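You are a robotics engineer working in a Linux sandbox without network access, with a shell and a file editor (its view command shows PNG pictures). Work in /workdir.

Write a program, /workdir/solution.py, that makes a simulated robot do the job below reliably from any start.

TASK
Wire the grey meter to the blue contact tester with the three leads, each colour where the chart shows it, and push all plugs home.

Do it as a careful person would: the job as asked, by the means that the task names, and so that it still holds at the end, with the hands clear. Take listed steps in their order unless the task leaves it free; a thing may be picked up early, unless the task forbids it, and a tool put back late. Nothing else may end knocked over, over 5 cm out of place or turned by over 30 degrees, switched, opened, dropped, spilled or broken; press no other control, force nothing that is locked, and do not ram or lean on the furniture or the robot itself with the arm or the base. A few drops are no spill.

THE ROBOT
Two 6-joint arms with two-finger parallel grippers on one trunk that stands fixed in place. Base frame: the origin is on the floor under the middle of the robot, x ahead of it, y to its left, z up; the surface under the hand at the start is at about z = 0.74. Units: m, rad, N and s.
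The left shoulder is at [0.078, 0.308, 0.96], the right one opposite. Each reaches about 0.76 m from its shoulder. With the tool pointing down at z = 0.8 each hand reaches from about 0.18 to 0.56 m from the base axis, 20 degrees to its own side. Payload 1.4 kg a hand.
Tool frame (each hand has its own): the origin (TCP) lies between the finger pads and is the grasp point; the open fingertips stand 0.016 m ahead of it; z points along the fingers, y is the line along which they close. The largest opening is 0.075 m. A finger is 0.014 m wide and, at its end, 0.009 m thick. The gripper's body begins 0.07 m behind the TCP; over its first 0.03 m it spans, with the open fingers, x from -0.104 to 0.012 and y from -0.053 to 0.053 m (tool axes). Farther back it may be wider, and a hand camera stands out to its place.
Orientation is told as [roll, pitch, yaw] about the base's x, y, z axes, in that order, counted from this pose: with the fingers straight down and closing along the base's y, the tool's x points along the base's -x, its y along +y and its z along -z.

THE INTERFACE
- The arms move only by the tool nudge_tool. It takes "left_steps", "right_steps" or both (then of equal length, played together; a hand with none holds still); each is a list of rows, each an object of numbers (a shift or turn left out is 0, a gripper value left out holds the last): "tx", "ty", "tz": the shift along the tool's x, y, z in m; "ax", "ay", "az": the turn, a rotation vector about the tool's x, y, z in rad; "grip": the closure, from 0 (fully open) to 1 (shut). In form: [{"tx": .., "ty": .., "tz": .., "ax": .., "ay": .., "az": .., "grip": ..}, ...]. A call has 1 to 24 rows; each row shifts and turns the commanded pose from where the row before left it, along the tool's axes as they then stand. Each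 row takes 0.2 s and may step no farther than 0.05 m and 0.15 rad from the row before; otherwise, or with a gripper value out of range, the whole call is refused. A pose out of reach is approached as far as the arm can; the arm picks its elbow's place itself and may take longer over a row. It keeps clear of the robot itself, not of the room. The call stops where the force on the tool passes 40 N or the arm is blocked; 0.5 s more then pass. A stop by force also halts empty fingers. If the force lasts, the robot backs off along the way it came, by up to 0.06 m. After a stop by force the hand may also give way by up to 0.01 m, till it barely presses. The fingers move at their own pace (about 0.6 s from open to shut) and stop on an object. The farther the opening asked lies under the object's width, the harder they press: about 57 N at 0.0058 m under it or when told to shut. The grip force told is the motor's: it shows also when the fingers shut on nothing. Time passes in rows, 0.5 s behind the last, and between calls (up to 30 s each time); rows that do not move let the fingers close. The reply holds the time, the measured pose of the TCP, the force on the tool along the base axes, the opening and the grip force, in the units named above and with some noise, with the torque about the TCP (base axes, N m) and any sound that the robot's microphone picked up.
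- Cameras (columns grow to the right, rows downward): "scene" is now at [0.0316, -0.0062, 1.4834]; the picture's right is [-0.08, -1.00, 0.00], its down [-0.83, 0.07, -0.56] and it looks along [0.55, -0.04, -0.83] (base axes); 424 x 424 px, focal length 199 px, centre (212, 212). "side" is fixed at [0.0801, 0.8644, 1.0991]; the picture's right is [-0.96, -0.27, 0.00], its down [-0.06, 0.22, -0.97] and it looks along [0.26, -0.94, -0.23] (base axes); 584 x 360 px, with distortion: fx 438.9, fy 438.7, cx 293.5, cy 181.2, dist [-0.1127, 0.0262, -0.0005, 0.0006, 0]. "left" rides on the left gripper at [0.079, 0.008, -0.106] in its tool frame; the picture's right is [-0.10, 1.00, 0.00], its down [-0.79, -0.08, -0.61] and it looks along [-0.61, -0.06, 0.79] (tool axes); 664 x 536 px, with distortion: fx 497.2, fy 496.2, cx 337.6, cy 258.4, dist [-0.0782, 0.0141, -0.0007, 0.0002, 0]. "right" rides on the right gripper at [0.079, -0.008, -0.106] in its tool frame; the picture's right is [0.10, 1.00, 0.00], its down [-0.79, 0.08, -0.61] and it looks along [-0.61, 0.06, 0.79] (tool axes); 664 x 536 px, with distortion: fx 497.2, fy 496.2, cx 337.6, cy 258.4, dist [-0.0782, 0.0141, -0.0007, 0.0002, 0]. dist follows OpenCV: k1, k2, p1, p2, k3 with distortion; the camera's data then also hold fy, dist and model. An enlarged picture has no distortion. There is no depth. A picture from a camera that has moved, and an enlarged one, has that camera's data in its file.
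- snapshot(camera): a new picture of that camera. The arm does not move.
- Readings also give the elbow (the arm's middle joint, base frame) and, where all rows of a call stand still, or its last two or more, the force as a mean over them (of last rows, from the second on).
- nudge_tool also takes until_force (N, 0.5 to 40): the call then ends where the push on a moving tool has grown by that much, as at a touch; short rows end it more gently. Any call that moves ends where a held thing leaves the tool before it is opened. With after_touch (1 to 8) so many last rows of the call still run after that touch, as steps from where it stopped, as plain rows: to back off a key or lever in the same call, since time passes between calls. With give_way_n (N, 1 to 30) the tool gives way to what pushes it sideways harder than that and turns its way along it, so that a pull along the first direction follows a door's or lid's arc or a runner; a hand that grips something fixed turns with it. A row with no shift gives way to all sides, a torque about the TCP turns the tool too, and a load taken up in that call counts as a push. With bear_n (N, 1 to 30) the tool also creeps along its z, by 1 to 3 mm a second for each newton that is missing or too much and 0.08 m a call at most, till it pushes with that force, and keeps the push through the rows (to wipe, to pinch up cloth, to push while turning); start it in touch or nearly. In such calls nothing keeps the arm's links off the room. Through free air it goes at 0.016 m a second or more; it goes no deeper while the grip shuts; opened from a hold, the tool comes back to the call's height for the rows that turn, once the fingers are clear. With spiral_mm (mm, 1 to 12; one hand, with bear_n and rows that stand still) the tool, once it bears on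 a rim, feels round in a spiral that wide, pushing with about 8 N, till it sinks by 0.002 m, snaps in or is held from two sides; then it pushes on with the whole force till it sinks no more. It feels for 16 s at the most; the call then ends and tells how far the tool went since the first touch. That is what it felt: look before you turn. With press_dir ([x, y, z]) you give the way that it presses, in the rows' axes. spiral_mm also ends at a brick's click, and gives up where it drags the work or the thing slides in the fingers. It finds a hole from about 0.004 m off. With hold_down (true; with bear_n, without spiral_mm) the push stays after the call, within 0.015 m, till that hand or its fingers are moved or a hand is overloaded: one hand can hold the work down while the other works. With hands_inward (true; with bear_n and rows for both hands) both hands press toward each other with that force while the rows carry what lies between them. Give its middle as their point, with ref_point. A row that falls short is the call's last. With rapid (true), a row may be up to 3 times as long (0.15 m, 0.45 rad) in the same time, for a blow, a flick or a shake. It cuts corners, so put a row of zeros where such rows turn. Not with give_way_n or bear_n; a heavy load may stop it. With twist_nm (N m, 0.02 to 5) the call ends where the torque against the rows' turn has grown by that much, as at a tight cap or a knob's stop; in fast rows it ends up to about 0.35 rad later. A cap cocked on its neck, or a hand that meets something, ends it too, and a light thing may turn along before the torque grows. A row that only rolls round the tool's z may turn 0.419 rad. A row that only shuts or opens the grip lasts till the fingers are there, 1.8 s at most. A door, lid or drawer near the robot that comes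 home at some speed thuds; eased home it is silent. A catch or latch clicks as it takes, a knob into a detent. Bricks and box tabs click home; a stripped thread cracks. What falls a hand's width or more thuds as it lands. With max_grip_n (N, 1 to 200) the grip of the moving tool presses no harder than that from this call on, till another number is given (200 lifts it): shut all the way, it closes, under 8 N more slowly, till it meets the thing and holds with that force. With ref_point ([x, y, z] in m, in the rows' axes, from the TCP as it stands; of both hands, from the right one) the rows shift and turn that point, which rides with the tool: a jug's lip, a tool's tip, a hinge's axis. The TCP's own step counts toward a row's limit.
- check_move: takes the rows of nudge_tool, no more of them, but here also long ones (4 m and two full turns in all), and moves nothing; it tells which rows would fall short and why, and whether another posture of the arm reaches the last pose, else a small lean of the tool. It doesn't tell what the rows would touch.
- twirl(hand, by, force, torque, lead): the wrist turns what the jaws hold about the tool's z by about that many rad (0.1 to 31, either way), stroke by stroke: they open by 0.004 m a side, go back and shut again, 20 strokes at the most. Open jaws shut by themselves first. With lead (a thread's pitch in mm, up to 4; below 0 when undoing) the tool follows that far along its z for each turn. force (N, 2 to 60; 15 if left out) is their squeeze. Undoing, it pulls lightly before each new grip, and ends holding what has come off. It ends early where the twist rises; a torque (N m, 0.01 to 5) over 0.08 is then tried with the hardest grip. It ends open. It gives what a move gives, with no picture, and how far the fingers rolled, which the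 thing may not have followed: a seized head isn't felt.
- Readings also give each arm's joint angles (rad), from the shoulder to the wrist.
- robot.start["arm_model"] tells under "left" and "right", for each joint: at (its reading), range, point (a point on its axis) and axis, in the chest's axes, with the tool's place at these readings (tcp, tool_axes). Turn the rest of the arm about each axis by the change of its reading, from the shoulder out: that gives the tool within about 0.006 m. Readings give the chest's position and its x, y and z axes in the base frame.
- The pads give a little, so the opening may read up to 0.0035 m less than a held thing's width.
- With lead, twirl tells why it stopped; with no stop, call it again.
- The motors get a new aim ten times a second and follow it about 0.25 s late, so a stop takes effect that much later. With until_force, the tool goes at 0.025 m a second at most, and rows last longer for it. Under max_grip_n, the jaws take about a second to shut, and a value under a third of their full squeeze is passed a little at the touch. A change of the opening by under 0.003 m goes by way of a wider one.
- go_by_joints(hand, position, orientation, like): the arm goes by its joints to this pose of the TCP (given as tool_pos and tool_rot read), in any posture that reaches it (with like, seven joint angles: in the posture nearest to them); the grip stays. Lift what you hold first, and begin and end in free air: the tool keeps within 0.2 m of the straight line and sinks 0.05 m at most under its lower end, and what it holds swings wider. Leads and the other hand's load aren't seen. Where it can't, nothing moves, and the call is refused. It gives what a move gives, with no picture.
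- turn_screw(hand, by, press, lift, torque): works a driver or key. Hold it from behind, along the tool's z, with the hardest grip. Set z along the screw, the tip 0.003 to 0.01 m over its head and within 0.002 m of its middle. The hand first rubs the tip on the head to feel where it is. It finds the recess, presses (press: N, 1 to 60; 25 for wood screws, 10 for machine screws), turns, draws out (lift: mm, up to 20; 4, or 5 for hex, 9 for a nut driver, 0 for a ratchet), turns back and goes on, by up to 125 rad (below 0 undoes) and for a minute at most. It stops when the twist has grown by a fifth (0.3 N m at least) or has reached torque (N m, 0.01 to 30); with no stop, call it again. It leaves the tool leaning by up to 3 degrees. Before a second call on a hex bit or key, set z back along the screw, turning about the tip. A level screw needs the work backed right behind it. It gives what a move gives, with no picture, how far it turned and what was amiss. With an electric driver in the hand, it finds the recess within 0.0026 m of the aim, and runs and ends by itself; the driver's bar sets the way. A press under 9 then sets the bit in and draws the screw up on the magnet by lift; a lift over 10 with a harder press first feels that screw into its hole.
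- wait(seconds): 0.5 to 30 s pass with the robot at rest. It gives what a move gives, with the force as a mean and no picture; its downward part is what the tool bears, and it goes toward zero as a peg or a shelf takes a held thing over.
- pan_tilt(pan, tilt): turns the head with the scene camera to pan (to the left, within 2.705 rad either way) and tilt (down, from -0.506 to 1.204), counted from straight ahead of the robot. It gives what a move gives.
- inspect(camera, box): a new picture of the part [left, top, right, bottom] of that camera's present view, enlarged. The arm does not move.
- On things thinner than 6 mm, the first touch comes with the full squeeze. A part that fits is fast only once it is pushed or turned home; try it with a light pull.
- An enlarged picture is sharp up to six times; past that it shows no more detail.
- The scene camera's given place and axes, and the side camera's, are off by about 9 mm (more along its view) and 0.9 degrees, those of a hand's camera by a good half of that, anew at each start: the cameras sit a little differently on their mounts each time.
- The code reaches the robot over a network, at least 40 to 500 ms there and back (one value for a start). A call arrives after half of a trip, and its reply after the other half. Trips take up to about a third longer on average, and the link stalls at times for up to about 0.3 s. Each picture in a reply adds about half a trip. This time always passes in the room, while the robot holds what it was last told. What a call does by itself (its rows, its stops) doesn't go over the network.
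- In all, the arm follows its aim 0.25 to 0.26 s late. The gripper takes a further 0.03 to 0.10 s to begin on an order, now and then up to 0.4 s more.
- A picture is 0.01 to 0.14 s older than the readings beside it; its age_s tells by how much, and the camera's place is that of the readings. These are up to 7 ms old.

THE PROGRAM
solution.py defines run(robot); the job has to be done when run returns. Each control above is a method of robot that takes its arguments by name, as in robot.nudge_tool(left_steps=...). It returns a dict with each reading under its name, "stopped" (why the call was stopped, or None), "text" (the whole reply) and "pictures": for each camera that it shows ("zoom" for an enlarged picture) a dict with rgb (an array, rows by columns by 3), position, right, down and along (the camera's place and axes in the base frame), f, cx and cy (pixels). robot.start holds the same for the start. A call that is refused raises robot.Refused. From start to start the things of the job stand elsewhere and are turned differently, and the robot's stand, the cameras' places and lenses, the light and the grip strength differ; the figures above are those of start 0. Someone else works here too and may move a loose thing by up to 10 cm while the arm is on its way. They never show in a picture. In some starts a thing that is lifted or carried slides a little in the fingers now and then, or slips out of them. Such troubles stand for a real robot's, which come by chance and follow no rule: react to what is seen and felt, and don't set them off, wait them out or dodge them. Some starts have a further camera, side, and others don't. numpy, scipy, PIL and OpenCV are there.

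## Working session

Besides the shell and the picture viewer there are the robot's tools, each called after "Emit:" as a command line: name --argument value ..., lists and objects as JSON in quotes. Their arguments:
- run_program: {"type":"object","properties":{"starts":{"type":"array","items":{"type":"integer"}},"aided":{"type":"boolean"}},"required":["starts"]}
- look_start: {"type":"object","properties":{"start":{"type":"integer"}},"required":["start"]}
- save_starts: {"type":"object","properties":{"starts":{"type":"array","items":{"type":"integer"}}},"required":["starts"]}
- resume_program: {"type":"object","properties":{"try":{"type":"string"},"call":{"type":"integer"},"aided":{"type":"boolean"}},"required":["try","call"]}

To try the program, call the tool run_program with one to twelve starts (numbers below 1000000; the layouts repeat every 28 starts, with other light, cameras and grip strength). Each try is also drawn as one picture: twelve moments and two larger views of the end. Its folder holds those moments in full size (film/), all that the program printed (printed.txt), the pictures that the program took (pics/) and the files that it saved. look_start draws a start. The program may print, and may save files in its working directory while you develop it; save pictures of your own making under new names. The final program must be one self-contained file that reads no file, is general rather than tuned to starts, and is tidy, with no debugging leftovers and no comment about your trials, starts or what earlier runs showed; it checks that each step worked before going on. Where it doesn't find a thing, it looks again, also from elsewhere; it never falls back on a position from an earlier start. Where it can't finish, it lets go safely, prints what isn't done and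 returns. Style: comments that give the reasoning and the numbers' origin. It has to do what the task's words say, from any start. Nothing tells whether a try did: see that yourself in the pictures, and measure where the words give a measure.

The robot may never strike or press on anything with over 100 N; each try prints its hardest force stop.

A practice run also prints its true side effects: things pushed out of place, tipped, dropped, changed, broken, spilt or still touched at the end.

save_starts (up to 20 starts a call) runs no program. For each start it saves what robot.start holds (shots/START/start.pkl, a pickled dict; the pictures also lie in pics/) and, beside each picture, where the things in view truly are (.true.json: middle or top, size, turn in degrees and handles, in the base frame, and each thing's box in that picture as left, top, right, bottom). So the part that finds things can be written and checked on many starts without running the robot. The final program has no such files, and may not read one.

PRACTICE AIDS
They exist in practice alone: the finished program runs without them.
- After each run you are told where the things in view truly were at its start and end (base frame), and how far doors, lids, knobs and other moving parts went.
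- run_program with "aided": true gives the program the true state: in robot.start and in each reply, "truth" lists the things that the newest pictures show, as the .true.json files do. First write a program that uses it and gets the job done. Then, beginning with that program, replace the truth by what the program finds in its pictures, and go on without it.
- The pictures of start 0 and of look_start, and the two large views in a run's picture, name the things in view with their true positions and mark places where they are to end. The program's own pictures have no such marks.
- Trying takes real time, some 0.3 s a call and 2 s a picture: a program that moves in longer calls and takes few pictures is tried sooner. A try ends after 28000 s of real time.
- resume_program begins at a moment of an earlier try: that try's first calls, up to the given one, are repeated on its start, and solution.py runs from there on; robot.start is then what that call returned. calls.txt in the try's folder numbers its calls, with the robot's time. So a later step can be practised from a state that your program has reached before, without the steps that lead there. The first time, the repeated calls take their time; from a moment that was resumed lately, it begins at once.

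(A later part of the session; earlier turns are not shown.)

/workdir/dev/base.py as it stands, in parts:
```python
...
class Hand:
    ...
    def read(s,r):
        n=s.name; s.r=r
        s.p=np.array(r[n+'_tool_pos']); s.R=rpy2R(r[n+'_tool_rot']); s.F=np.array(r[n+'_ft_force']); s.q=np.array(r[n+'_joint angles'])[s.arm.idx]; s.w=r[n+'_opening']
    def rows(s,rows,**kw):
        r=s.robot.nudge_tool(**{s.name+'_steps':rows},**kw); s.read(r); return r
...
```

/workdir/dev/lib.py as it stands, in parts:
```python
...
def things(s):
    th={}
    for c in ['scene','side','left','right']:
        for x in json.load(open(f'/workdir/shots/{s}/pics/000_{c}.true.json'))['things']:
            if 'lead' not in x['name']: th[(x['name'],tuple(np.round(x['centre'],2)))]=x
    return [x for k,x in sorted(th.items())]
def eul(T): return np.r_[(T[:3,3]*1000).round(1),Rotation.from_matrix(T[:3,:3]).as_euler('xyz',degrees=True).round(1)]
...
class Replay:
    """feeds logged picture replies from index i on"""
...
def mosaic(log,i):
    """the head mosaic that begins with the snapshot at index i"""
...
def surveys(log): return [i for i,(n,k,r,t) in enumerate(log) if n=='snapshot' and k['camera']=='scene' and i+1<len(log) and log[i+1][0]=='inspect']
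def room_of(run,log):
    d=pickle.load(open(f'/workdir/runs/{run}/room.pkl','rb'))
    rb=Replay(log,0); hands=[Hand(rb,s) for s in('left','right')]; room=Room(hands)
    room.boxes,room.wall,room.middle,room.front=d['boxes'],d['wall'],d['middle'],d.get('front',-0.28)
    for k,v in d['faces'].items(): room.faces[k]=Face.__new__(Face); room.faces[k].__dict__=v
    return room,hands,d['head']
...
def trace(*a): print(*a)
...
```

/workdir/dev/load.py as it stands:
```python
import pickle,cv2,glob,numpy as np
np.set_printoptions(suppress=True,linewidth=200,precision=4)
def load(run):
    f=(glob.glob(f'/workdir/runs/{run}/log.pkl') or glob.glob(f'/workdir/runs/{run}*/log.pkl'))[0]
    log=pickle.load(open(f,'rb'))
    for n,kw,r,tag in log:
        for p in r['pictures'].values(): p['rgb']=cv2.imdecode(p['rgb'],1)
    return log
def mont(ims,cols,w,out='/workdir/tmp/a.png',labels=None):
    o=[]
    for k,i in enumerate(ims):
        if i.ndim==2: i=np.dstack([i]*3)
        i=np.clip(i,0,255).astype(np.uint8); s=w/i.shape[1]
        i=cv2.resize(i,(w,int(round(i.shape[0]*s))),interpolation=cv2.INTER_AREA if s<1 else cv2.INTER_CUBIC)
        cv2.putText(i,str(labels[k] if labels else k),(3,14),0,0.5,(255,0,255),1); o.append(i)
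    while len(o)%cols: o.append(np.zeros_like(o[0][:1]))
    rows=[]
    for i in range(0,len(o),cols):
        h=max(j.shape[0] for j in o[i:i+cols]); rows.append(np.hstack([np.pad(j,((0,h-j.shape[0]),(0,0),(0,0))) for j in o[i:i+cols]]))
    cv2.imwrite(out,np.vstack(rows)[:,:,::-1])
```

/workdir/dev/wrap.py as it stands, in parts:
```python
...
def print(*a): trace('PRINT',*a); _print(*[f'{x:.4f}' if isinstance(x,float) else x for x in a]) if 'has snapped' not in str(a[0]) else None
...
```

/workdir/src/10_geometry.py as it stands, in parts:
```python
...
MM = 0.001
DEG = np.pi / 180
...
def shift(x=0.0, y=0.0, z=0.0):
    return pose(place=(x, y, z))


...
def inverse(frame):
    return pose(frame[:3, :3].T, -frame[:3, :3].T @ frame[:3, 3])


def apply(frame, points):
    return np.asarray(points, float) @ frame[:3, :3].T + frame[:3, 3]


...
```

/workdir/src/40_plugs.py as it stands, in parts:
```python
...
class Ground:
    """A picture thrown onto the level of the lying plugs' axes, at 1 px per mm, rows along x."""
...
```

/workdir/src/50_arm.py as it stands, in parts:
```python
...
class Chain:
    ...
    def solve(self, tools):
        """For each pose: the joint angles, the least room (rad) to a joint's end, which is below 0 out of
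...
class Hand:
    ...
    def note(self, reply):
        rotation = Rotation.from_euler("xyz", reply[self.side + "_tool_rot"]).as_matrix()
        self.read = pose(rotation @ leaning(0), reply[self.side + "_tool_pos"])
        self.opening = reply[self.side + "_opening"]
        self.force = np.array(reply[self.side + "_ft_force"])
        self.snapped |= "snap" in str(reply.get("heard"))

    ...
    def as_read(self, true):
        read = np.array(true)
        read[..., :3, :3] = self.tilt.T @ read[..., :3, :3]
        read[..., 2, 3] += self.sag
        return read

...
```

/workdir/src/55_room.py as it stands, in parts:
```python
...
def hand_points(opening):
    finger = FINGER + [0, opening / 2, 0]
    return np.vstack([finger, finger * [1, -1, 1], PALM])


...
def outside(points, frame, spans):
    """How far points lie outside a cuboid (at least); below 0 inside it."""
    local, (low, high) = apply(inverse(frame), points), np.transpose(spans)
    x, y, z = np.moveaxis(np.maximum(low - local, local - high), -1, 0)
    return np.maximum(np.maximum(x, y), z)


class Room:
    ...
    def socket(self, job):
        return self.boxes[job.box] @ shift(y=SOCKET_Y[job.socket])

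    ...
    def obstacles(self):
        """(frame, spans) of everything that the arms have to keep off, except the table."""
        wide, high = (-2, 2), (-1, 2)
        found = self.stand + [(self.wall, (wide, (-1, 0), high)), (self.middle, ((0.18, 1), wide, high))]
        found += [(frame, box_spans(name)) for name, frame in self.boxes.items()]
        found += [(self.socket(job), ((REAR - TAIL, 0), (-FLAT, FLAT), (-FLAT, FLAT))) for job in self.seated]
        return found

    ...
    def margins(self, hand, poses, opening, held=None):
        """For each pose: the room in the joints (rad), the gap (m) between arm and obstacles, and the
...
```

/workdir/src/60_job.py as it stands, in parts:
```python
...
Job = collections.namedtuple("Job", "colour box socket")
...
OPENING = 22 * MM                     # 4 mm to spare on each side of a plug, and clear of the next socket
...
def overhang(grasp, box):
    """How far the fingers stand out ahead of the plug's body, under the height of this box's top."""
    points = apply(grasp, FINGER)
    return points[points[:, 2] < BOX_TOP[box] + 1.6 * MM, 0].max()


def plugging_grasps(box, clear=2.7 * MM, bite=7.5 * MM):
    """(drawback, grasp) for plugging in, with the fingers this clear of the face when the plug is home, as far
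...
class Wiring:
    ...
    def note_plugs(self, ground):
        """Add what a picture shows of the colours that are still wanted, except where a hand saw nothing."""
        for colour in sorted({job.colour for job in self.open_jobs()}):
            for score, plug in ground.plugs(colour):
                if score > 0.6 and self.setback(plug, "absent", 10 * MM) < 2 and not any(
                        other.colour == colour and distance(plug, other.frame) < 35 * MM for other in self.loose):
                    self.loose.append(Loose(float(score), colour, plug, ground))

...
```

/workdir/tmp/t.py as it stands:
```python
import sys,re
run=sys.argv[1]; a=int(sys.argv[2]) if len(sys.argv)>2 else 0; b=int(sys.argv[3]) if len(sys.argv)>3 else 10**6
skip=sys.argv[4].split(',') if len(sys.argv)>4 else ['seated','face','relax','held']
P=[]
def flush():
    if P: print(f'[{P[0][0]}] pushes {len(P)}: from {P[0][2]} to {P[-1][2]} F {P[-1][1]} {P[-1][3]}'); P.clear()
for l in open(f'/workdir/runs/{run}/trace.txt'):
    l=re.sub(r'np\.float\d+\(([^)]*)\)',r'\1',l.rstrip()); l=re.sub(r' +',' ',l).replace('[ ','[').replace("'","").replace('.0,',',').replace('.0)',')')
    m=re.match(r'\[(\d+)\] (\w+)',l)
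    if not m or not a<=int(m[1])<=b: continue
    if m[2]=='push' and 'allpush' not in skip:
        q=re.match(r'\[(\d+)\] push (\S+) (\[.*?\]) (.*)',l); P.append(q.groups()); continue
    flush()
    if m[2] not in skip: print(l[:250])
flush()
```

```bash
cd /workdir && python3 tmp/t.py 017_start47 0 100000 seated,face,held,relax,see,search,line,plan | cut -c1-210 | head -90
```

```text
[23] loose [(black, 0.78, 402, 96, 0), (black, 0.76, 387, -307, 0), (red, 0.95, 403, 203, 10), (red, 0.94, 492, -369, 10), (yellow, 0.94, 521, -425, 10), (yellow, 0.91, 401, 50, 10)]
[23] JOB (yellow, meter, 1) left [401.3 50.4 746.7 0. 0. 10. ] plug 0.89
[37] grip 0.04 11.90 [-1.6 0.9 3.9]
[56] pushes 12: from [-12.9 -0.2 3.3] to [2.1 2. 1.1] F 6.50 [-10. 2.9 2.4] snap
[69] PRINT The yellow plug has snapped into the meters socket 2.
[79] loose [(black, 0.87, 403, 96, 0), (black, 0.76, 385, -304, 0), (red, 0.95, 403, 203, 10), (red, 0.94, 492, -369, 10), (yellow, 0.94, 521, -425, 10)]
[79] JOB (black, meter, 3) left [402.6 95.8 746.7 0. 0. 0. ] plug 0.89
[94] grip -0.31 12.10 [-2.8 0.3 6.3]
[115] pushes 12: from [-13.8 0.1 3. ] to [1.4 2.5 1.1] F 8.00 [-10.1 4.9 1.7] snap
[128] PRINT The black plug has snapped into the meters socket 4.
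[138] loose [(black, 0.78, 385, -306, 20), (red, 0.95, 403, 203, 10), (red, 0.95, 492, -369, 10), (yellow, 0.94, 521, -425, 10)]
[138] JOB (red, tester, 1) right [492.3 -368.6 746.7 0. 0. 10. ] plug 0.93
[151] grip 1.27 11.80 [-2.7 0.3 4.9]
[168] pushes 10: from [-12.9 0.8 2.2] to [2. -1.9 0.3] F 6.50 [-10.7 -2.3 4.5] snap
[179] PRINT The red plug has snapped into the testers socket 2.
[188] loose [(black, 0.82, 398, -243, 80), (red, 0.94, 402, 205, 20), (yellow, 0.94, 519, -422, 0)]
[188] JOB (red, meter, 0) left [401.7 204.8 746.7 0. 0. 20. ] plug 0.89
[207] grip 0.04 11.80 [0.5 -0.8 0.2]
[222] pushes 13: from [-13.1 -1.5 2. ] to [-7.3 2. 0.8] F 17.00 [-20.6 1.7 0.7]
[237] stays [-14.1 -1.8 -4.3 -0. 1.3 -1.1]
[250] pushes 12: from [-12.7 -0.1 3.9] to [-7.7 2. 1.1] F 15.50 [-22.7 3. 6. ]
[264] stays [-14.1 -2.4 -4.4 0.2 1.2 -1.1]
[272] pushes 10: from [-13.1 0.1 2.7] to [2.8 3. 2. ] F 6.50 [-9. 3. 2.6] snap
[283] PRINT The red plug has snapped into the meters socket 1.
[292] loose [(black, 0.83, 398, -242, 80), (yellow, 0.93, 519, -422, 0)]
[292] JOB (black, tester, 0) right [397.6 -241.9 746.7 0. 0. 80. ] carry 5.50
[305] grip 1.89 12.30 [-1.1 -1. 2.2]
[325] loose [(black, 0.72, 395, -174, -80), (yellow, 0.93, 519, -422, 0)]
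[325] JOB (black, tester, 0) left [394.6 -174.4 746.7 0. 0. -80. ] carry 5.64
[340] grip 2.14 11.80 [-0.7 1.4 7. ]
[362] loose [(black, 0.83, 367, 14, -50), (yellow, 0.95, 520, -422, 0)]
[362] JOB (black, tester, 0) left [367.4 13.7 746.7 0. 0. -50. ] carry 5.50
[378] grip 0.47 12.30 [-0.2 -0.2 0.3]
[402] loose [(black, 0.78, 407, 141, 0), (yellow, 0.95, 520, -422, 0)]
[402] JOB (black, tester, 0) left [406.6 140.8 746.7 0. 0. 0. ] carry 5.50
[418] grip 0.88 12.10 [-1. 0.3 2.7]
[445] loose [(black, 0.79, 373, 193, -20), (yellow, 0.95, 520, -422, 0)]
[445] JOB (black, tester, 0) left [372.7 192.9 746.7 0. 0. -20. ] carry 5.50
[448] PRINT Trying again: the hands camera does not show the black plug.
[456] loose [(black, 0.8, 373, 193, -20), (yellow, 0.95, 520, -422, 0)]
[456] JOB (yellow, tester, 3) right [519.6 -422.2 746.7 0. 0. 0. ] drag 8.90
[468] drag 2.09 3.40 [376.5 -393.6 755.1 180. 45. 130. ] [325.1 -332.4 760.1 180. 45. 130. ]
[479] loose [(black, 0.8, 373, 193, -20), (yellow, 0.9, 464, -394, 0)]
[479] JOB (yellow, tester, 3) right [463.6 -394.2 746.7 0. 0. 0. ] plug 0.89
[498] grip 0.01 12.10 [-0.8 0.4 2.6]
[516] pushes 15: from [-14.2 -0.7 1.3] to [-0.3 -1.6 0.4] F 9.50 [-12.3 -1.5 4.3] snap
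[532] PRINT The yellow plug has snapped into the testers socket 4.
[541] loose [(black, 0.8, 373, 193, -20)]
[541] JOB (black, tester, 0) left [372.7 192.9 746.7 0. 0. -20. ] drag 9.16
[557] drag -3.07 5.90 [332.6 218.6 756. 180. 15. 160. ] [432.2 209.9 761. 180. 15. 160. ]
[557] PRINT Trying again: the fingers did not get the black lead alone.
[567] loose [(black, 0.83, 374, 197, -20)]
[567] JOB (black, tester, 0) left [373.7 196.9 746.7 0. 0. -20. ] drag 12.31
[583] drag -2.97 12.20 [367.3 206.8 756. -180. 15. 140. ] [398. 181. 761. -180. 15. 140.]
[583] PRINT Trying again: the fingers did not get the black lead alone.
[593] loose [(black, 0.85, 363, 180, -60)]
[593] JOB (black, tester, 0) left [363.3 180.3 746.7 0. 0. -60. ] carry 13.50
[607] grip 2.00 12.30 [-0.4 1.4 7.3]
[630] loose [(black, 0.85, 370, 137, -10)]
[630] JOB (black, tester, 0) left [370.3 137.3 746.7 0. 0. -10. ] carry 5.50
[644] grip 0.37 12.00 [-1.5 1. 6.5]
[665] loose [(black, 0.78, 396, 185, -10)]
[665] JOB (black, tester, 0) left [396.3 185.3 746.7 0. 0. -10. ] carry 13.50
[685] grip -3.27 11.90 [0.2 1.4 3.6]
[708] loose [(black, 0.88, 374, 141, 0)]
[708] JOB (black, tester, 0) left [373.6 140.8 746.7 0. 0. 0. ] carry 8.50
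[725] grip 1.82 12.10 [-2.1 1. 5. ]
[749] loose [(black, 0.78, 397, 191, -10)]
[749] JOB (black, tester, 0) left [397.3 191.3 746.7 0. 0. -10. ] drag 15.49
[766] drag -0.67 1.70 [336.8 218.7 756. 180. 15. 140. ] [302.4 267.8 761. 180. 15. 140. ]
[766] PRINT Trying again: the fingers did not get the black lead alone.
[776] loose [(black, 0.78, 393, 179, -20)]
[776] JOB (black, tester, 0) left [392.7 178.9 746.7 0. 0. -20. ] drag 17.51
[794] drag -3.17 3.00 [358.5 232.1 756. 180. 15. 150. ] [438.5 232.1 761. 180. 15. 150. ]
[805] loose [(black, 0.87, 409, 166, -70)]
[805] JOB (black, tester, 0) left [409. 166.2 746.7 0. 0. -70. ] carry 11.50
[816] grip 10.06 12.40 [-5.7 7.9 25.5]
[838] loose [(black, 0.84, 353, 163, -10)]
[838] JOB (black, tester, 0) left [353.3 163.3 746.7 0. 0. -10. ] carry 8.50
[850] grip 3.64 12.40 [-0.9 0. 4.4]
[874] loose [(black, 0.83, 414, 193, -30)]
[874] JOB (black, tester, 0) left [413.6 192.6 746.7 0. 0. -30. ] carry 11.50
[892] grip 1.89 11.80 [-0.4 0.2 2.2]
[917] loose [(black, 0.73, 375, 170, 0)]
[917] JOB (black, tester, 0) left [374.6 169.8 746.7 0. 0. 0. ] drag 17.50
[935] drag -2.57 3.20 [327. 211.2 756. 180. 15. 170. ] [445.2 190.4 761. 180. 15. 170. ]
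[946] loose [(black, 0.87, 427, 152, -70)]
[946] JOB (black, tester, 0) left [427. 152.2 746.7 0. 0. -70. ] drag 8.50
[964] STOP stopped in row 1 (left hand): the held thing left the tool; the commanded pose is now the measured one [-0.4 0.4 2.1]
[964] PRINT Trying again: the left arm was stopped (stopped in row 1 (left hand): the held thing left the tool; the commanded pose is now the measured one).
```

```bash
cd /workdir; cat >> dev/lib.py <<'E'
JOBS=[Job('red','meter',0),Job('red','tester',1),Job('yellow','meter',1),Job('yellow','tester',3),Job('black','meter',3),Job('black','tester',0)]
def wiring_at(run,call,log=None):
    """the program's state at a survey that ended at this call, as far as the log tells"""
    import re
    log=log or load(run); room,hands,head=room_of(run,log)
    W=Wiring(Replay(log,0)); W.room=room; W.hands=[h for h in hands if h.side in [g.side for g in W.hands]]; W.jobs=list(JOBS); W.head_error=head
    for k in range(call+1):
        st=log[k][2].get('state')
        if 'left_opening' in log[k][2]:
            for h in hands: h.note(log[k][2])
        if st:
            h=hands[st['side']=='right']; h.tilt,h.sag,h.levelled=st['tilt'],st['sag'],True; h.mount=inverse(st['pose'])@st['frame']
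            if len(st['boxes'])==2: room.boxes=dict(st['boxes'])
    for l in open(f'/workdir/runs/{run}/trace.txt'):
        m=re.match(r"\[(\d+)\] PRINT The (\w+) plug has snapped into the (\w+)'s socket (\d)",l)
        if m and int(m[1])<=call: room.seated.add(Job(m[2],m[3],int(m[4])-1))
    i=max(s for s in surveys(log) if s<=call); v=mosaic(log,i); v.frame=shift(*-head)@v.frame
    W.ground=Ground(v,(room.middle@shift(-0.05))[:3,3],0.5,room,W.hands); W.note_plugs(W.ground)
    return W,log
E
cat > tmp/p23.py <<'E'
exec(open('dev/lib.py').read())
W,log=wiring_at('017_start47',292); room=W.room; job=JOBS[5]
print({k:eul(v) for k,v in room.boxes.items()})
for h in W.hands:
  for d,g in plugging_grasps('tester'):
    s=room.socket(job); poses=[s@shift(-b,0,u)@g for b,u in((max(overhang(g,'tester')+2.7*MM,0),0),(.03,0),(.035,.04))]
    r,gap,_=room.margins(h,poses,OPENING); pts=apply(poses[0],hand_points(OPENING))
    print(h.side,d,r,gap*1000,[round(outside(pts,*o).min()*1000) for o in room.obstacles()],(h.chain.solve(h.as_read(poses))[0][0]/DEG).round())
E
python3 tmp/p23.py
```

```text
{'meter': array([472.4,   2.2, 787. ,   0. ,   0. ,   2.7]), 'tester': array([ 494.6, -200.3,  787. ,    0. ,    0. ,  -14.8])}
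left 0 [0.27 0.38 0.37] [-6.91 -4.28  3.24] [151, 310, 205, 289, 125, -7, 3, 9, 17, 117, 73] [ 50.  58.  66.  18. 112.  28.]
left 0.15 [0.34 0.46 0.45] [-6.8  -4.9   2.66] [150, 307, 204, 292, 131, -7, 3, 7, 17, 115, 71] [ 50.  56.  73.   8. 114.  27.]
left 0.3 [0.19 0.3  0.29] [-7.94 -3.99  2.52] [153, 313, 207, 287, 119, -8, 3, 9, 18, 117, 76] [ 49.  61.  58.  27. 109.  29.]
left 1.5 [-0.12 -0.02 -0.04] [-8.13 -7.37  2.19] [173, 318, 227, 279, 97, -8, 2, 11, 19, 124, 81] [46. 81. 14. 67. 98. 31.]
left 2 [-0.14 -0.04 -0.06] [-8.07 -8.23  1.84] [174, 318, 228, 279, 95, -8, 2, 11, 19, 124, 82] [46. 81. 14. 68. 98. 31.]
right 0 [0.9  0.99 0.96] [-6.91 -4.28  3.24] [151, 310, 205, 289, 125, -7, 3, 9, 17, 117, 73] [ 29.  33. 112.   2. 118.  37.]
right 0.15 [0.97 0.93 0.94] [-6.8  -4.9   2.66] [150, 307, 204, 292, 131, -7, 3, 7, 17, 115, 71] [ 31.  33. 116.  -6. 122.  36.]
right 0.3 [0.83 0.92 0.89] [-7.94 -3.99  2.52] [153, 313, 207, 287, 119, -8, 3, 9, 18, 117, 76] [ 28.  34. 108.   9. 115.  38.]
right 1.5 [0.55 0.64 0.6 ] [-8.13 -7.37  2.19] [173, 318, 227, 279, 97, -8, 2, 11, 19, 124, 81] [ 24.  41.  90.  33. 102.  38.]
right 2 [0.53 0.62 0.58] [-8.07 -8.23  1.84] [174, 318, 228, 279, 95, -8, 2, 11, 19, 124, 82] [ 23.  42.  89.  35. 101.  38.]
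```

```bash
cd /workdir && python3 - <<'E'
exec(open('dev/lib.py').read())
for x in things(19):
    if 'plug' not in x['name']: print(x)
E
python3 tmp/s4.py 017_start47:79,138,188,292,325,362 >/dev/null
```

```text
{'name': 'blue contact tester', 'centre': [0.558, -0.221, 0.789], 'size': [0.2, 0.13, 0.098], 'yaw': -105.0, 'tilt': 0, 'foot_top_z': [0.74, 0.838], 'box': [238, 232, 458, 422]}
{'name': 'grey meter', 'centre': [0.539, 0.014, 0.798], 'size': [0.2, 0.13, 0.117], 'yaw': -88.0, 'tilt': 0, 'foot_top_z': [0.74, 0.857], 'box': [505, 255, 691, 437]}
```

View /workdir/tmp/a.png

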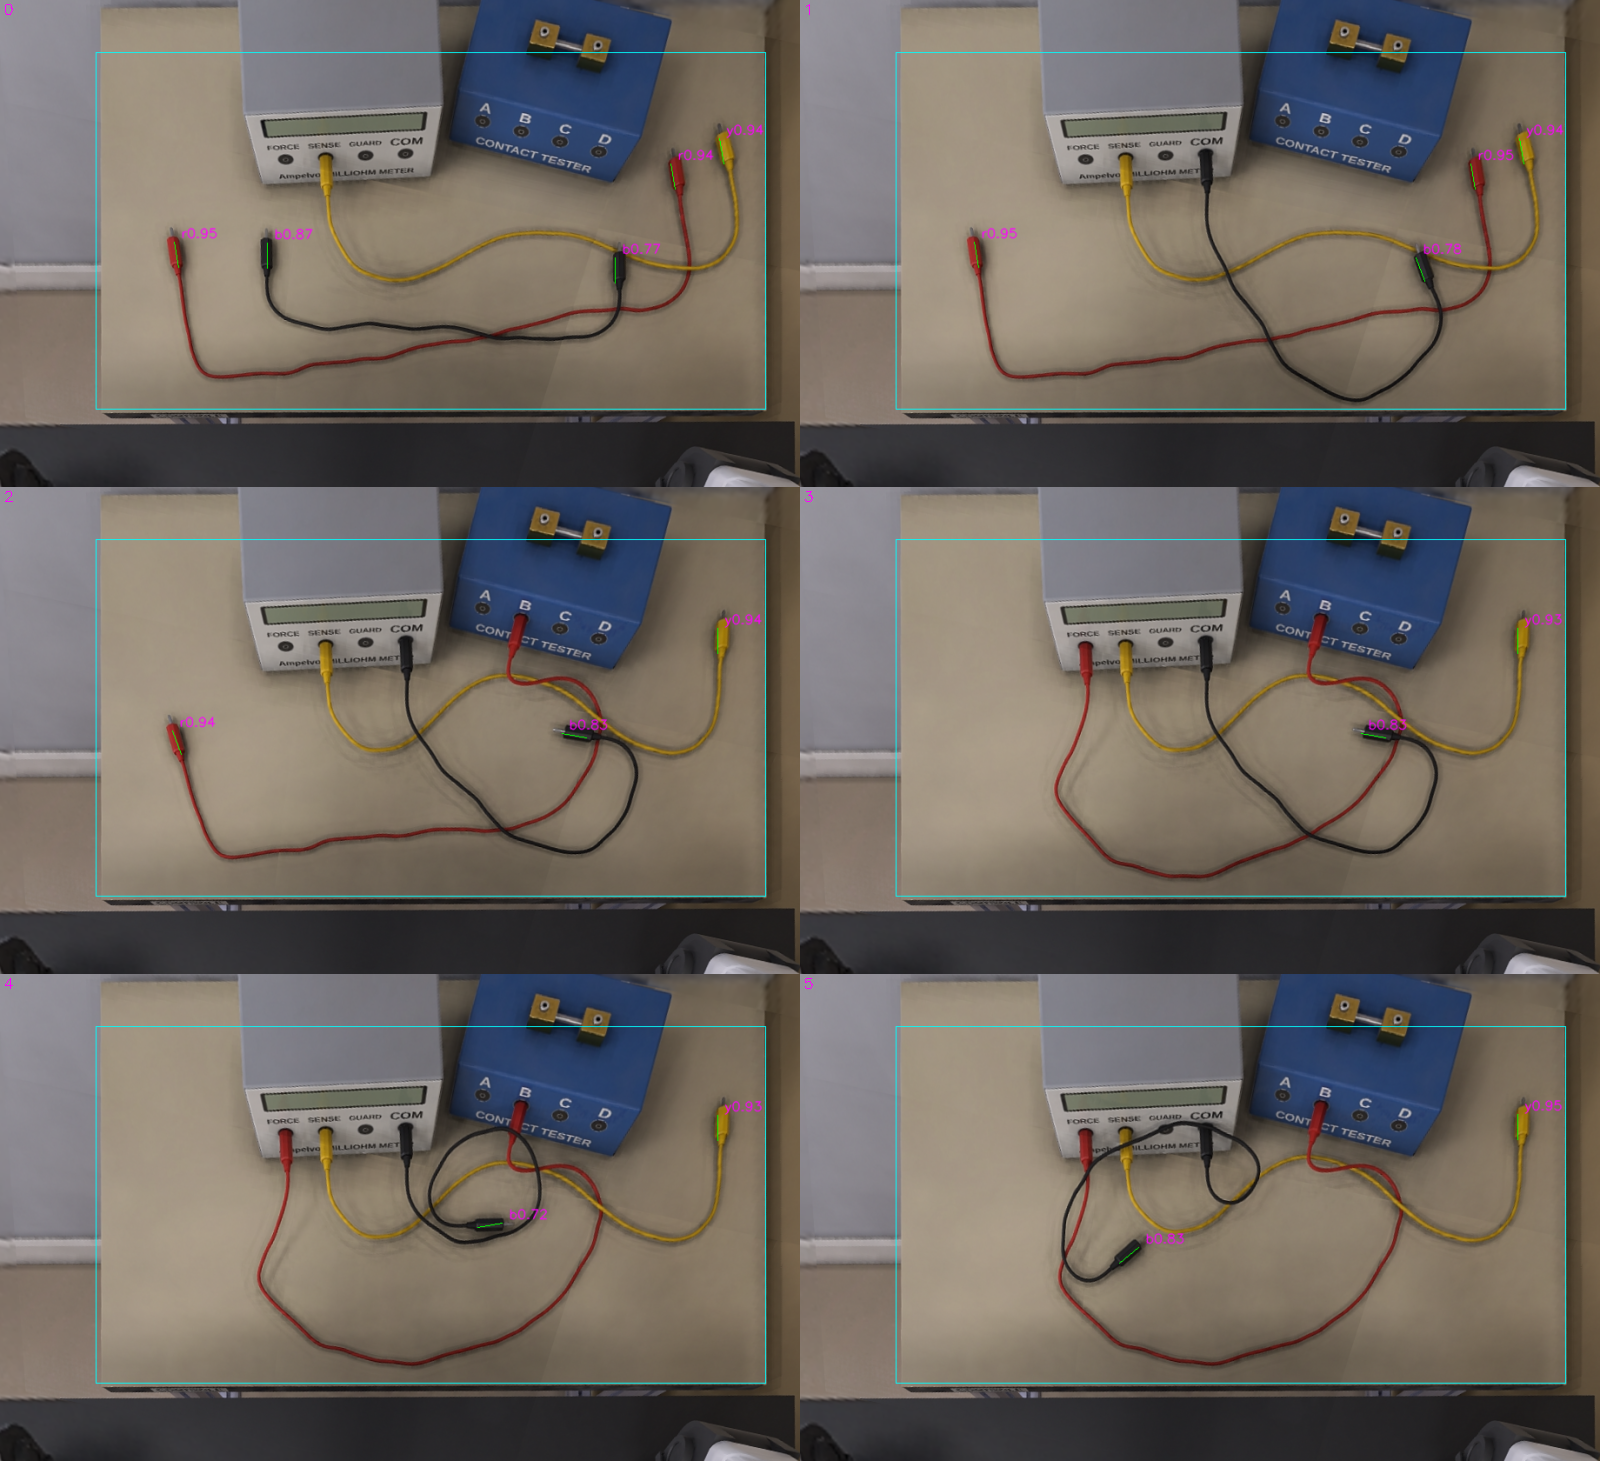

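```bash
cd /workdir && python3 tmp/t.py 017_start36 0 100000 seated,face,held,relax,see,search,line,loose | cut -c1-170 | grep -v "has snapped" | head -90
```

```text
[17] JOB (black, meter, 3) left [331.7 380.5 746.7 0. 0. 60. ] plug 0.89
[23] plan plug 0.89 0.00 [-34.2 0. 9.6 180. 45. 180. ]
[35] grip -1.43 11.80 [-0.7 -1.2 3.2]
[53] pushes 11: from [-11.9 -1.1 2.1] to [0.5 1.3 0.2] F 5.00 [-9.8 0.6 6.3]
[66] stays [-2.9 -0.1 -0.4 0.3 -0.1 -0. ]
[74] regrip 11.90 [-36.5 0. 9.6 180. 45. 180. ] -2.94 0.80
[75] pushes 8: from [-1.5 0.7 -0. ] to [4.4 1. 0.7] F 8.00 [-8.7 2.2 -0.3] snap
[89] JOB (yellow, meter, 1) left [307.8 419. 746.7 0. 0. 50. ] plug 2.59
[95] plan plug 2.26 10.00 [-34.2 0. 9.6 180. 45. 180. ]
[105] grip 0.57 11.90 [-0.8 -0.4 1.9]
[125] pushes 13: from [-13. -1. 3.3] to [2.2 1.4 0.8] F 6.50 [-9.3 1.6 3.9]
[140] stays [-0.1 -0.1 -0.5 0.2 -0.3 0.1]
[146] regrip 11.80 [-36.5 0. 9.6 180. 45. 180. ] -0.06 0.80
[147] pushes 3: from [-1.4 0.1 -0.1] to [-0.4 -0.5 -0.4] F 5.00 [-8.6 1.8 2.1] snap
[157] JOB (red, tester, 1) left [625.5 109.2 746.7 0. 0. 40. ] plug 1.47
[163] plan plug 2.15 -10.00 [-33. 0. 9.6 180. 45. 180. ]
[172] grip 4.17 11.90 [0.5 -2.1 6.6]
[174] covered 0.26
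[174] PRINT Trying again: another lead lies between the fingers with the red plug.
[194] JOB (red, meter, 0) left [216.5 549.2 746.7 0. 0. 40. ] plug 3.27
[199] plan plug 2.93 -20.00 [-34.2 0. 9.6 180. 45. 180. ]
[205] grip 1.67 12.10 [-0.6 -0.9 1.3]
[226] pushes 12: from [-16.5 0.7 -0.9] to [-2. 1.1 -0.2] F 8.00 [-10.5 2.7 2.1] snap
[244] JOB (red, tester, 1) left [633. 102.2 746.7 0. 0. 30. ] drag 8.80
[263] drag -2.10 3.50 [522.7 13.1 755.1 180. 45. -140. ] [383.2 25.3 760.1 180. 45. -140. ]
[270] JOB (black, tester, 0) left [667.7 148.5 746.7 0. 0. 60. ] plug 4.37
[276] plan plug 5.12 -40.00 [-33. 0. 9.6 180. 45. 180. ]
[276] PRINT Trying again: the fingers have no room at the black plug.
[282] JOB (red, tester, 1) left [517.1 86.9 746.7 0. 0. 20. ] plug 0.89
[288] plan plug 11.90 0.00 [-34.5 0. 10.1 180. 40. 180. ]
[299] grip 4.19 12.10 [-2.1 1.8 7.6]
[301] covered 0.26
[301] PRINT Trying again: another lead lies between the fingers with the red plug.
[320] JOB (yellow, tester, 3) left [709.5 110.2 746.7 0. 0. 40. ] plug 4.92
[323] PRINT Trying again: the fingers have no room at the yellow plug.
[327] JOB (red, tester, 1) left [521. 94.2 746.7 0. 0. 30. ] drag 8.30
[346] drag -2.64 3.30 [451.6 44.9 756. 180. 15. -150. ] [421.6 -7.1 761. 180. 15. -150. ]
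[353] JOB (red, tester, 1) left [481.5 65.2 746.7 0. 0. 40. ] plug 0.89
[359] PRINT Trying again: the hands camera does not show the red plug.
[364] JOB (red, tester, 1) left [481.5 65.2 746.7 0. 0. 40. ] plug 3.89
[369] plan plug 12.33 0.00 [-34.5 0. 10.1 180. 40. 180. ]
[377] grip 4.87 12.30 [-0.1 0.7 7.9]
[379] covered 0.29
[379] PRINT Trying again: another lead lies between the fingers with the red plug.
[397] JOB (red, tester, 1) left [488.5 67.2 746.7 0. 0. 40. ] drag 8.20
[415] drag -2.64 3.40 [438.1 11.4 756. -180. 15. -130. ] [458.6 -45. 761. -180. 15. -130. ]
[423] JOB (red, tester, 1) left [501.8 26. 746.7 0. 0. 50. ] plug 1.48
[429] plan plug 8.95 0.00 [-34.5 0. 10.1 180. 40. 180. ]
[442] grip 3.92 12.10 [-2.6 1.5 6.9]
[444] covered 0.48
[444] PRINT Trying again: another lead lies between the fingers with the red plug.
[469] JOB (red, tester, 1) left [510.5 21.2 746.7 0. 0. 40. ] drag 8.46
[494] STOP stopped in row 1 (left hand): the held thing left the tool; the commanded pose is now the measured one [0. 1.1 0.3]
[494] PRINT Trying again: the left arm was stopped (stopped in row 1 (left hand): the held thing left the tool; the commanded pose is now the measured one).
[501] JOB (black, tester, 0) left [583.4 52.5 746.7 0. 0. 70. ] plug 4.61
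[506] plan plug 4.33 -30.00 [-33. 0. 9.6 180. 45. 180. ]
[510] PRINT Trying again: the hands camera does not show the black plug.
[516] JOB (black, tester, 0) left [582.4 52.5 746.7 0. 0. 70. ] plug 7.59
[520] plan plug 7.67 -40.00 [-33. 0. 9.6 180. 45. 180. ]
[525] plan carry 7.88 20.00 [-4.2 -0. 9.6 180. 45. -0. ]
[525] PRINT Trying again: the fingers have no room at the black plug.
[531] JOB (red, tester, 1) left [515.5 17.2 746.7 0. 0. 40. ] carry 9.68
[537] plan carry 15.14 0.00 [-24.8 0. 9.6 180. 45. 180. ]
[553] grip 1.00 11.80 [-2.6 3.4 5.1]
[572] JOB (red, tester, 1) left [554.5 84.2 746.7 0. 0. 40. ] plug 0.89
[578] plan plug 0.89 0.00 [-34.5 0. 10.1 180. 40. 180. ]
[587] grip 1.89 12.20 [-4.7 2.3 5. ]
[605] pushes 14: from [-13.7 -0. 2.8] to [3.4 1.9 1.4] F 9.50 [-11.4 3.3 2.2] snap
[625] JOB (yellow, tester, 3) left [685.7 106.5 746.7 0. 0. 60. ] drag 9.40
[634] drag 6.68 3.10 [588. -4.4 755.1 -180. 45. -170. ] [488.4 4.3 760.1 -180. 45. -170. ]
[641] JOB (yellow, tester, 3) left [618.5 84.2 746.7 0. 0. 40. ] carry 10.07
[647] plan carry 10.61 -10.00 [-24.8 0. 9.6 180. 45. 180. ]
[667] grip 0.04 11.90 [-2.3 1.1 3.4]
[688] JOB (yellow, tester, 3) left [568.4 111.5 746.7 0. 0. 70. ] plug 2.81
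[692] plan plug 3.00 -20.00 [-34.5 0. 10.1 180. 40. 180. ]
[709] grip 0.16 12.00 [1.1 -3. 6.7]
[724] pushes 13: from [-13.4 0.3 1.7] to [1.2 2.2 1.7] F 9.50 [-9.8 5.8 0. ] snap
[743] JOB (black, tester, 0) left [495.4 150.4 746.7 0. 0. 90. ] plug 2.58
[749] plan plug 3.23 -20.00 [-34.5 0. 10.1 180. 40. 180. ]
[753] grip 15.81 0.00 [-0.4 -1.6 14.4]
[753] PRINT Trying again: the fingers did not get the black plug by its flats.
[759] JOB (black, tester, 0) left [487.9 155.2 746.7 0. 0. 100. ] carry 5.50
[766] plan carry 5.50 0.00 [-14.5 0. 9.3 180. 0. -0. ]
[775] grip 1.87 12.20 [-1.7 2.1 5.4]
[799] JOB (black, tester, 0) left [439.4 193.4 746.7 0. 0. 90. ] plug 2.56
[805] plan plug 22.81 -20.00 [-34.5 0. 10.1 180. 40. 180. ]
[816] grip 1.13 12.10 [-0.8 0.7 2.5]
[837] pushes 14: from [-14.2 -0.9 1.3] to [2.7 2.1 0.5] F 9.50 [-11.9 0.9 -1. ] snap
```

```bash
cd /workdir && python3 - <<'E'
exec(open('dev/lib.py').read())
log=load('017_start36')
def last(tag,i): return max(k for k in range(i+1) if log[k][3]==tag)
ids=[last('see_plug',160),last('see_plug',163),last('check_held',174),last('see_plug',285),last('see_plug',288),last('check_held',301),last('see_plug',359),last('see_plug',369),last('check_held',379),last('see_plug',426),last('see_plug',749),last('see_plug',747)]
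mont([list(log[i][2]['pictures'].values())[0]['rgb'] for i in ids],3,520,labels=[str(i) for i in ids])
E
```

```text
(no output)
```

View /workdir/tmp/a.png

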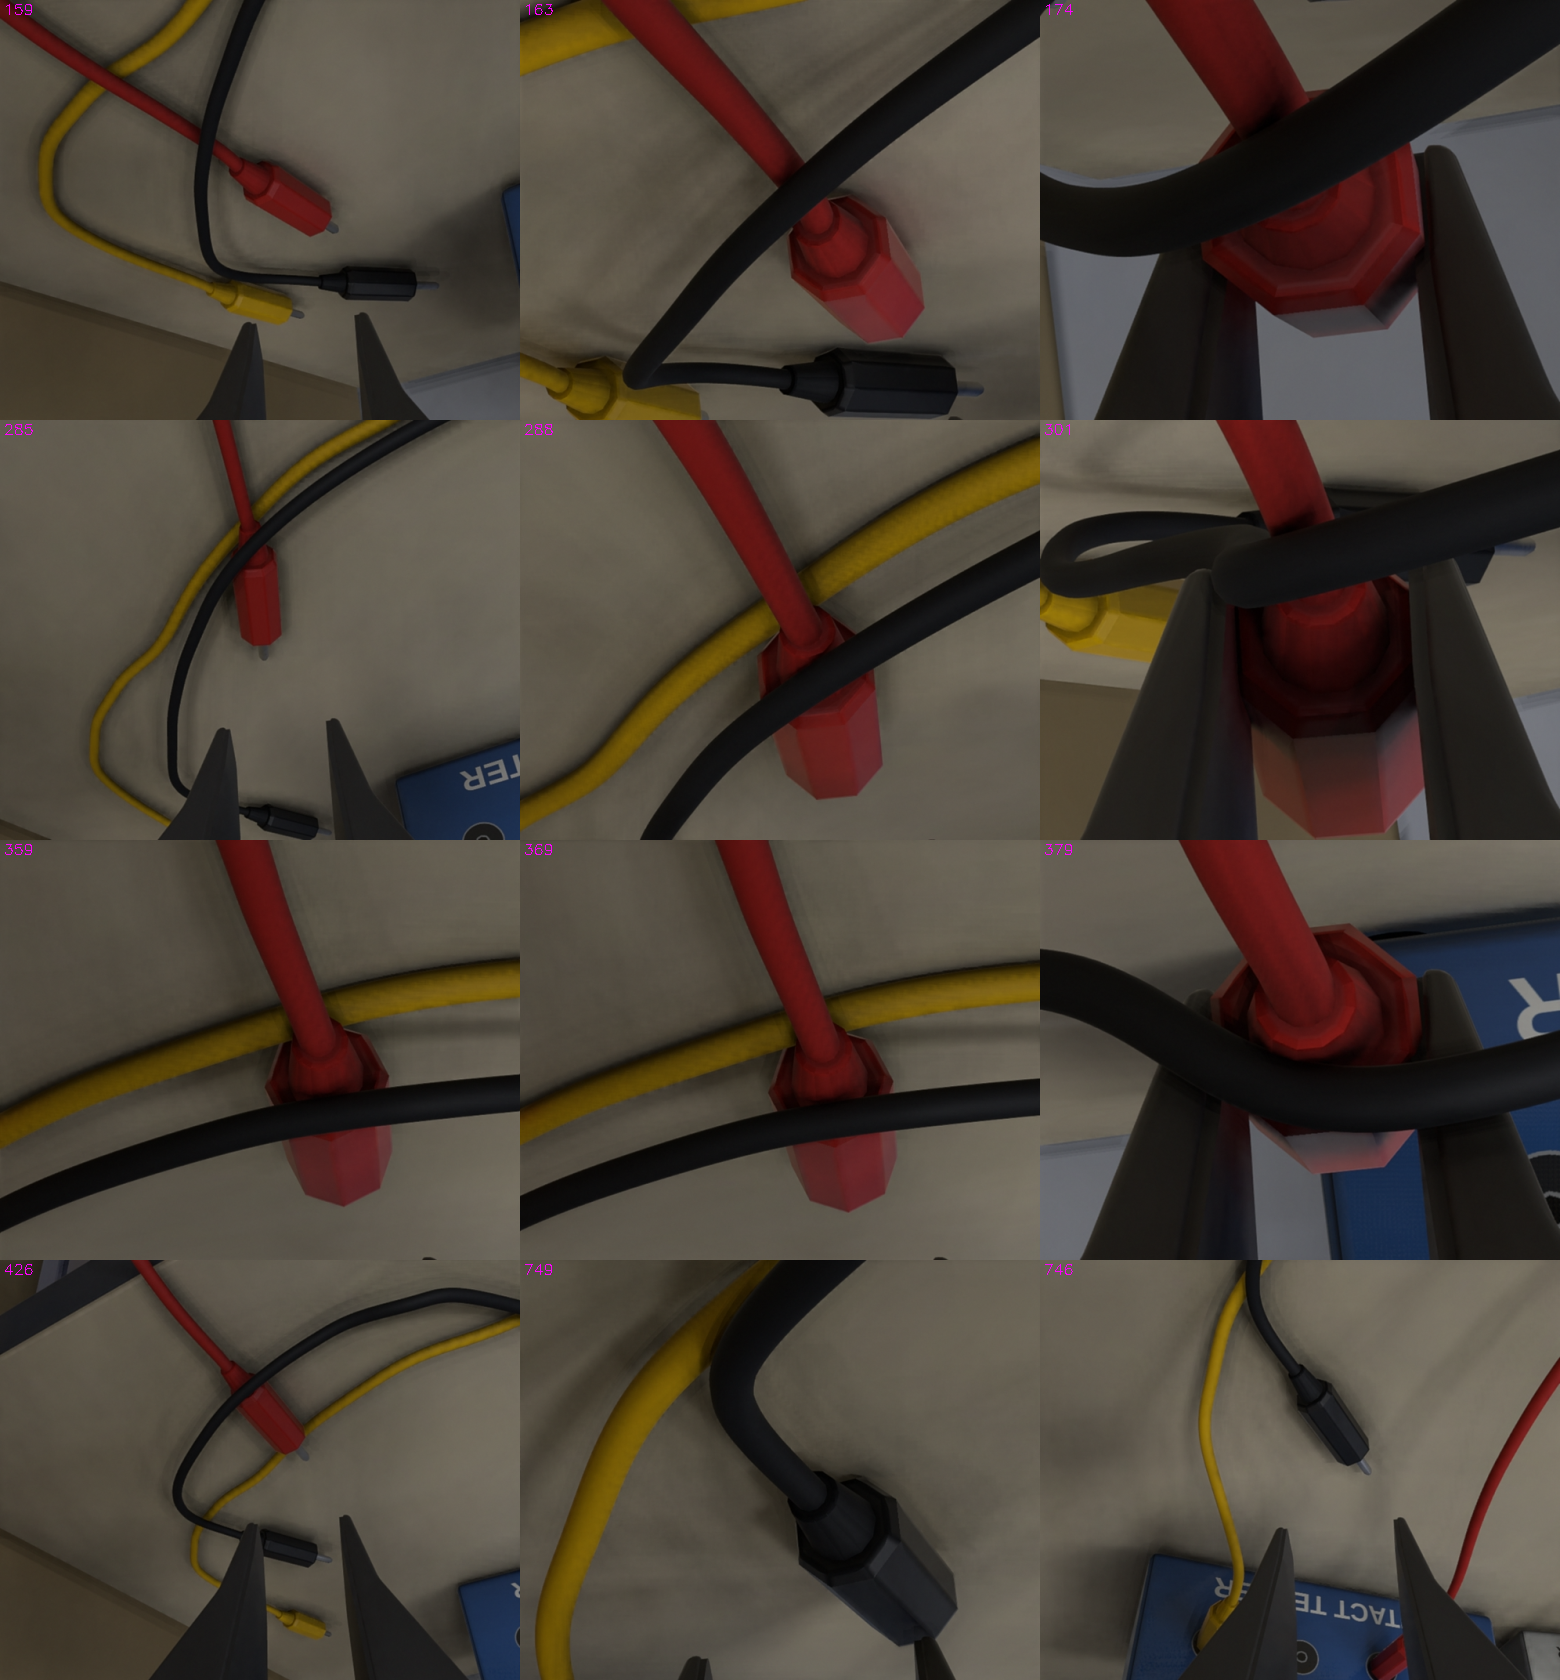

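```bash
cd /workdir && cat > tmp/c.py <<'E'
exec(open('/workdir/dev/lib.py').read())
log=pickle.load(open(f'/workdir/runs/{sys.argv[1]}/log.pkl','rb'))
for rng in sys.argv[2:]:
  a,b=map(int,rng.split('-'))
  for i in range(a,b+1):
    n,k,r,t=log[i]
    if n!='nudge_tool': print(i,n,t); continue
    s=[x for x in k if x.endswith('steps')][0][:-6]; rows=k[s+'_steps']
    print(i,s[0],len(rows),'grip %.1f'%((1-rows[0]['grip'])*75) if 'grip' in rows[0] else 'lim' if 'until_force' in k else '',(np.array(r[s+'_tool_pos'])*1000).round(1),'F',r[s+'_ft_force'],'op %.1f'%(r[s+'_opening']*1000),r[s+'_gripper_force'],(r['stopped'] or '')[:70],r.get('heard') or '')
E
python3 tmp/c.py 017_start36 490-495 750-753; python3 tmp/t.py 017_start36 744 753 seated; python3 tmp/c.py 017_start47 962-965;  python3 tmp/t.py 017_start46 0 100000 seated,face,held,relax,see,search,line,loose,plan | cut -c1-150 | grep -v "has snapped"
```

```text
490 l 1  [459.5 -39.4 764.9] F [0.7, -1.6, 3.4] op 22.1 0.0  
491 l 1  [459.9 -38.8 764.4] F [-1.6, -0.4, 4.7] op 22.0 0.0  
492 l 1  [459.9 -38.9 764.5] F [-0.3, -0.2, 5.3] op 21.9 0.0  
493 l 1  [459.9 -38.9 764.4] F [-1.7, 0.2, 3.7] op 21.9 0.0  
494 l 1 grip 2.0 [461.2 -41.9 765.8] F [0.0, 1.1, 0.3] op 3.8 5.8 stopped in row 1 (left hand): the held thing left the tool; the comman 
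495 l 1 grip 26.0 [459.3 -37.9 765.9] F [1.9, -2.1, -0.2] op 25.6 0.1  
750 l 2  [504.7 133.3 770.1] F [0.9, -5.7, 12.5] op 29.1 0.1  
751 l 2  [502.9 135.4 764.9] F [-2.3, -10.2, 27.3] op 29.1 0.0  
752 l 1  [503.  136.6 765.1] F [-4.7, -7.7, 25.6] op 29.1 0.0  
753 l 1 grip 0.0 [500.7 148.2 760.1] F [-0.4, -1.6, 14.4] op 0.0 43.0  
[746] see black [502.4 158. 734. 18.9 -4.6 94. ] 0.69
[746] see black [505.2 165.4 727. 8.3 -7.3 95.3] 0.70
[749] see black [501.1 169.4 733.2 2.3 -3.7 95.6] 0.50
[749] plan plug 3.23 -20.00 [-34.5 0. 10.1 180. 40. 180. ]
[753] grip 15.81 0.00 [-0.4 -1.6 14.4]
[753] PRINT Trying again: the fingers did not get the black plug by its flats.
962 l 1  [445.8 220.4 761.1] F [0.6, 0.2, 6.1] op 22.4 0.2  
963 l 1  [445.9 220.7 761.2] F [-1.1, 0.4, 2.2] op 22.5 0.0  
964 l 1 grip 2.0 [445.  220.2 761.4] F [-0.4, 0.4, 2.1] op 3.7 7.8 stopped in row 1 (left hand): the held thing left the tool; the comman 
965 l 1 grip 26.0 [436.8 217.5 761.4] F [-2.2, 1.0, 5.0] op 26.3 0.1  
[19] JOB (black, tester, 0) right [412.4 -278.3 746.7 0. 0. -10. ] plug 0.89
[37] grip 2.73 11.70 [-0.3 0.5 4.3]
[57] pushes 14: from [-14. 0.2 1.8] to [0.2 -0.4 0.1] F 6.50 [-9.2 -0.1 2.1] snap
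[79] JOB (yellow, tester, 3) right [445.8 -441.7 746.7 0. 0. -20. ] plug 0.89
[92] grip 0.73 12.00 [-1.2 0.6 2.2]
[109] pushes 13: from [-13.3 -0.5 2.1] to [0.7 -0. 1.9] F 8.00 [-9.4 0.6 -0.8] snap
[130] JOB (black, meter, 3) right [537.4 100.7 746.7 0. 0. -10. ] plug 1.60
[150] grip 1.49 12.00 [-2.5 -3.5 4.5]
[167] pushes 15: from [-13. 1.6 2.9] to [2.1 0.5 1.5] F 8.00 [-9.1 -2.3 -0.2] snap
[191] JOB (red, meter, 0) right [464.6 -28.8 746.7 0. 0. 0. ] plug 1.51
[193] PRINT Trying again: the fingers have no room at the red plug.
[199] JOB (red, meter, 0) right [464.6 -28.8 746.7 0. 0. 0. ] drag 8.20
[207] drag 7.68 2.50 [387.1 -24.8 756.1 180. 30. 160. ] [335.7 36.5 761.1 180. 30. 160. ]
[208] STOP stopped in row 7 (right hand): the force on the tool changed by as much as was asked; the commanded pose now lies on the rows line, as far 
[208] PRINT Trying again: the right arm was stopped (stopped in row 7 (right hand): the force on the tool changed by as much as was asked; the command
[211] OFF [-18.5 -9.6 -1.2 0.1 -0.8 2.2] [-0.5 0.8 1.7]
[217] JOB (yellow, meter, 1) right [559.4 40.7 746.7 0. 0. -10. ] drag 9.18
[231] STOP stopped in row 1 (right hand): the held thing left the tool; the commanded pose is now the measured one [-0.7 -0.4 0.6]
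[231] PRINT Trying again: the right arm was stopped (stopped in row 1 (right hand): the held thing left the tool; the commanded pose is now the measur
[240] JOB (red, meter, 0) right [446.4 -22.3 746.7 0. 0. 10. ] drag 11.20
[249] drag 7.48 3.90 [369. -31.1 756.1 180. 30. 170. ] [334.6 18. 761.1 180. 30. 170. ]
[250] STOP stopped in row 7 (right hand): the force on the tool changed by as much as was asked; the commanded pose now lies on the rows line, as far 
[250] PRINT Trying again: the right arm was stopped (stopped in row 7 (right hand): the force on the tool changed by as much as was asked; the command
[253] OFF [-23.8 -10.1 -0.5 -0. -0.6 2.5] [0. 0.6 0.6]
[259] JOB (red, meter, 0) right [433.6 -35.8 746.7 0. 0. 0. ] plug 0.89
[276] grip 1.87 12.50 [-0.5 -0.9 3.5]
[278] covered 0.20
[278] PRINT Trying again: another lead lies between the fingers with the red plug.
[300] JOB (red, tester, 1) right [559.4 -526.3 746.7 0. 0. 10. ] drag 9.50
[311] drag 4.23 3.10 [382.8 -492.1 755.1 180. 45. 100. ] [368.9 -413.3 760.1 180. 45. 100. ]
[320] JOB (red, tester, 1) right [536.4 -520.3 746.7 0. 0. -10. ] plug 1.69
[336] grip 2.01 12.00 [-0.1 1. 2. ]
[351] pushes 14: from [-13. 0.6 2.3] to [1.9 0.8 0.7] F 9.50 [-10.4 0.2 -1.5] snap
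[373] JOB (yellow, meter, 1) right [567.4 39.7 746.7 0. 0. -10. ] drag 12.23
[385] drag 4.26 3.40 [458.7 54.6 755.1 -180. 45. -170. ] [345.9 95.7 760.1 -180. 45. -170. ]
[395] JOB (yellow, meter, 1) right [457.4 83.7 746.7 0. 0. -10. ] plug 0.89
[415] grip -1.22 11.80 [-1.3 -0.3 4.1]
[436] pushes 14: from [-14.1 1.8 2.1] to [0.3 0.2 1. ] F 8.00 [-8.7 -1.4 -0.4] snap
[459] JOB (red, meter, 0) right [432.6 -34.8 746.7 0. 0. 0. ] carry 16.32
[475] grip -0.25 11.90 [-1.2 -1.8 4.9]
[502] JOB (red, meter, 0) right [410.6 65.2 746.7 0. 0. 0. ] plug 0.89
[520] grip -0.79 11.70 [-0.8 -0.4 2.3]
[534] pushes 13: from [-14. 1.5 1.8] to [0.4 0.1 1.4] F 9.50 [-7.2 0.4 -1.5] snap
```

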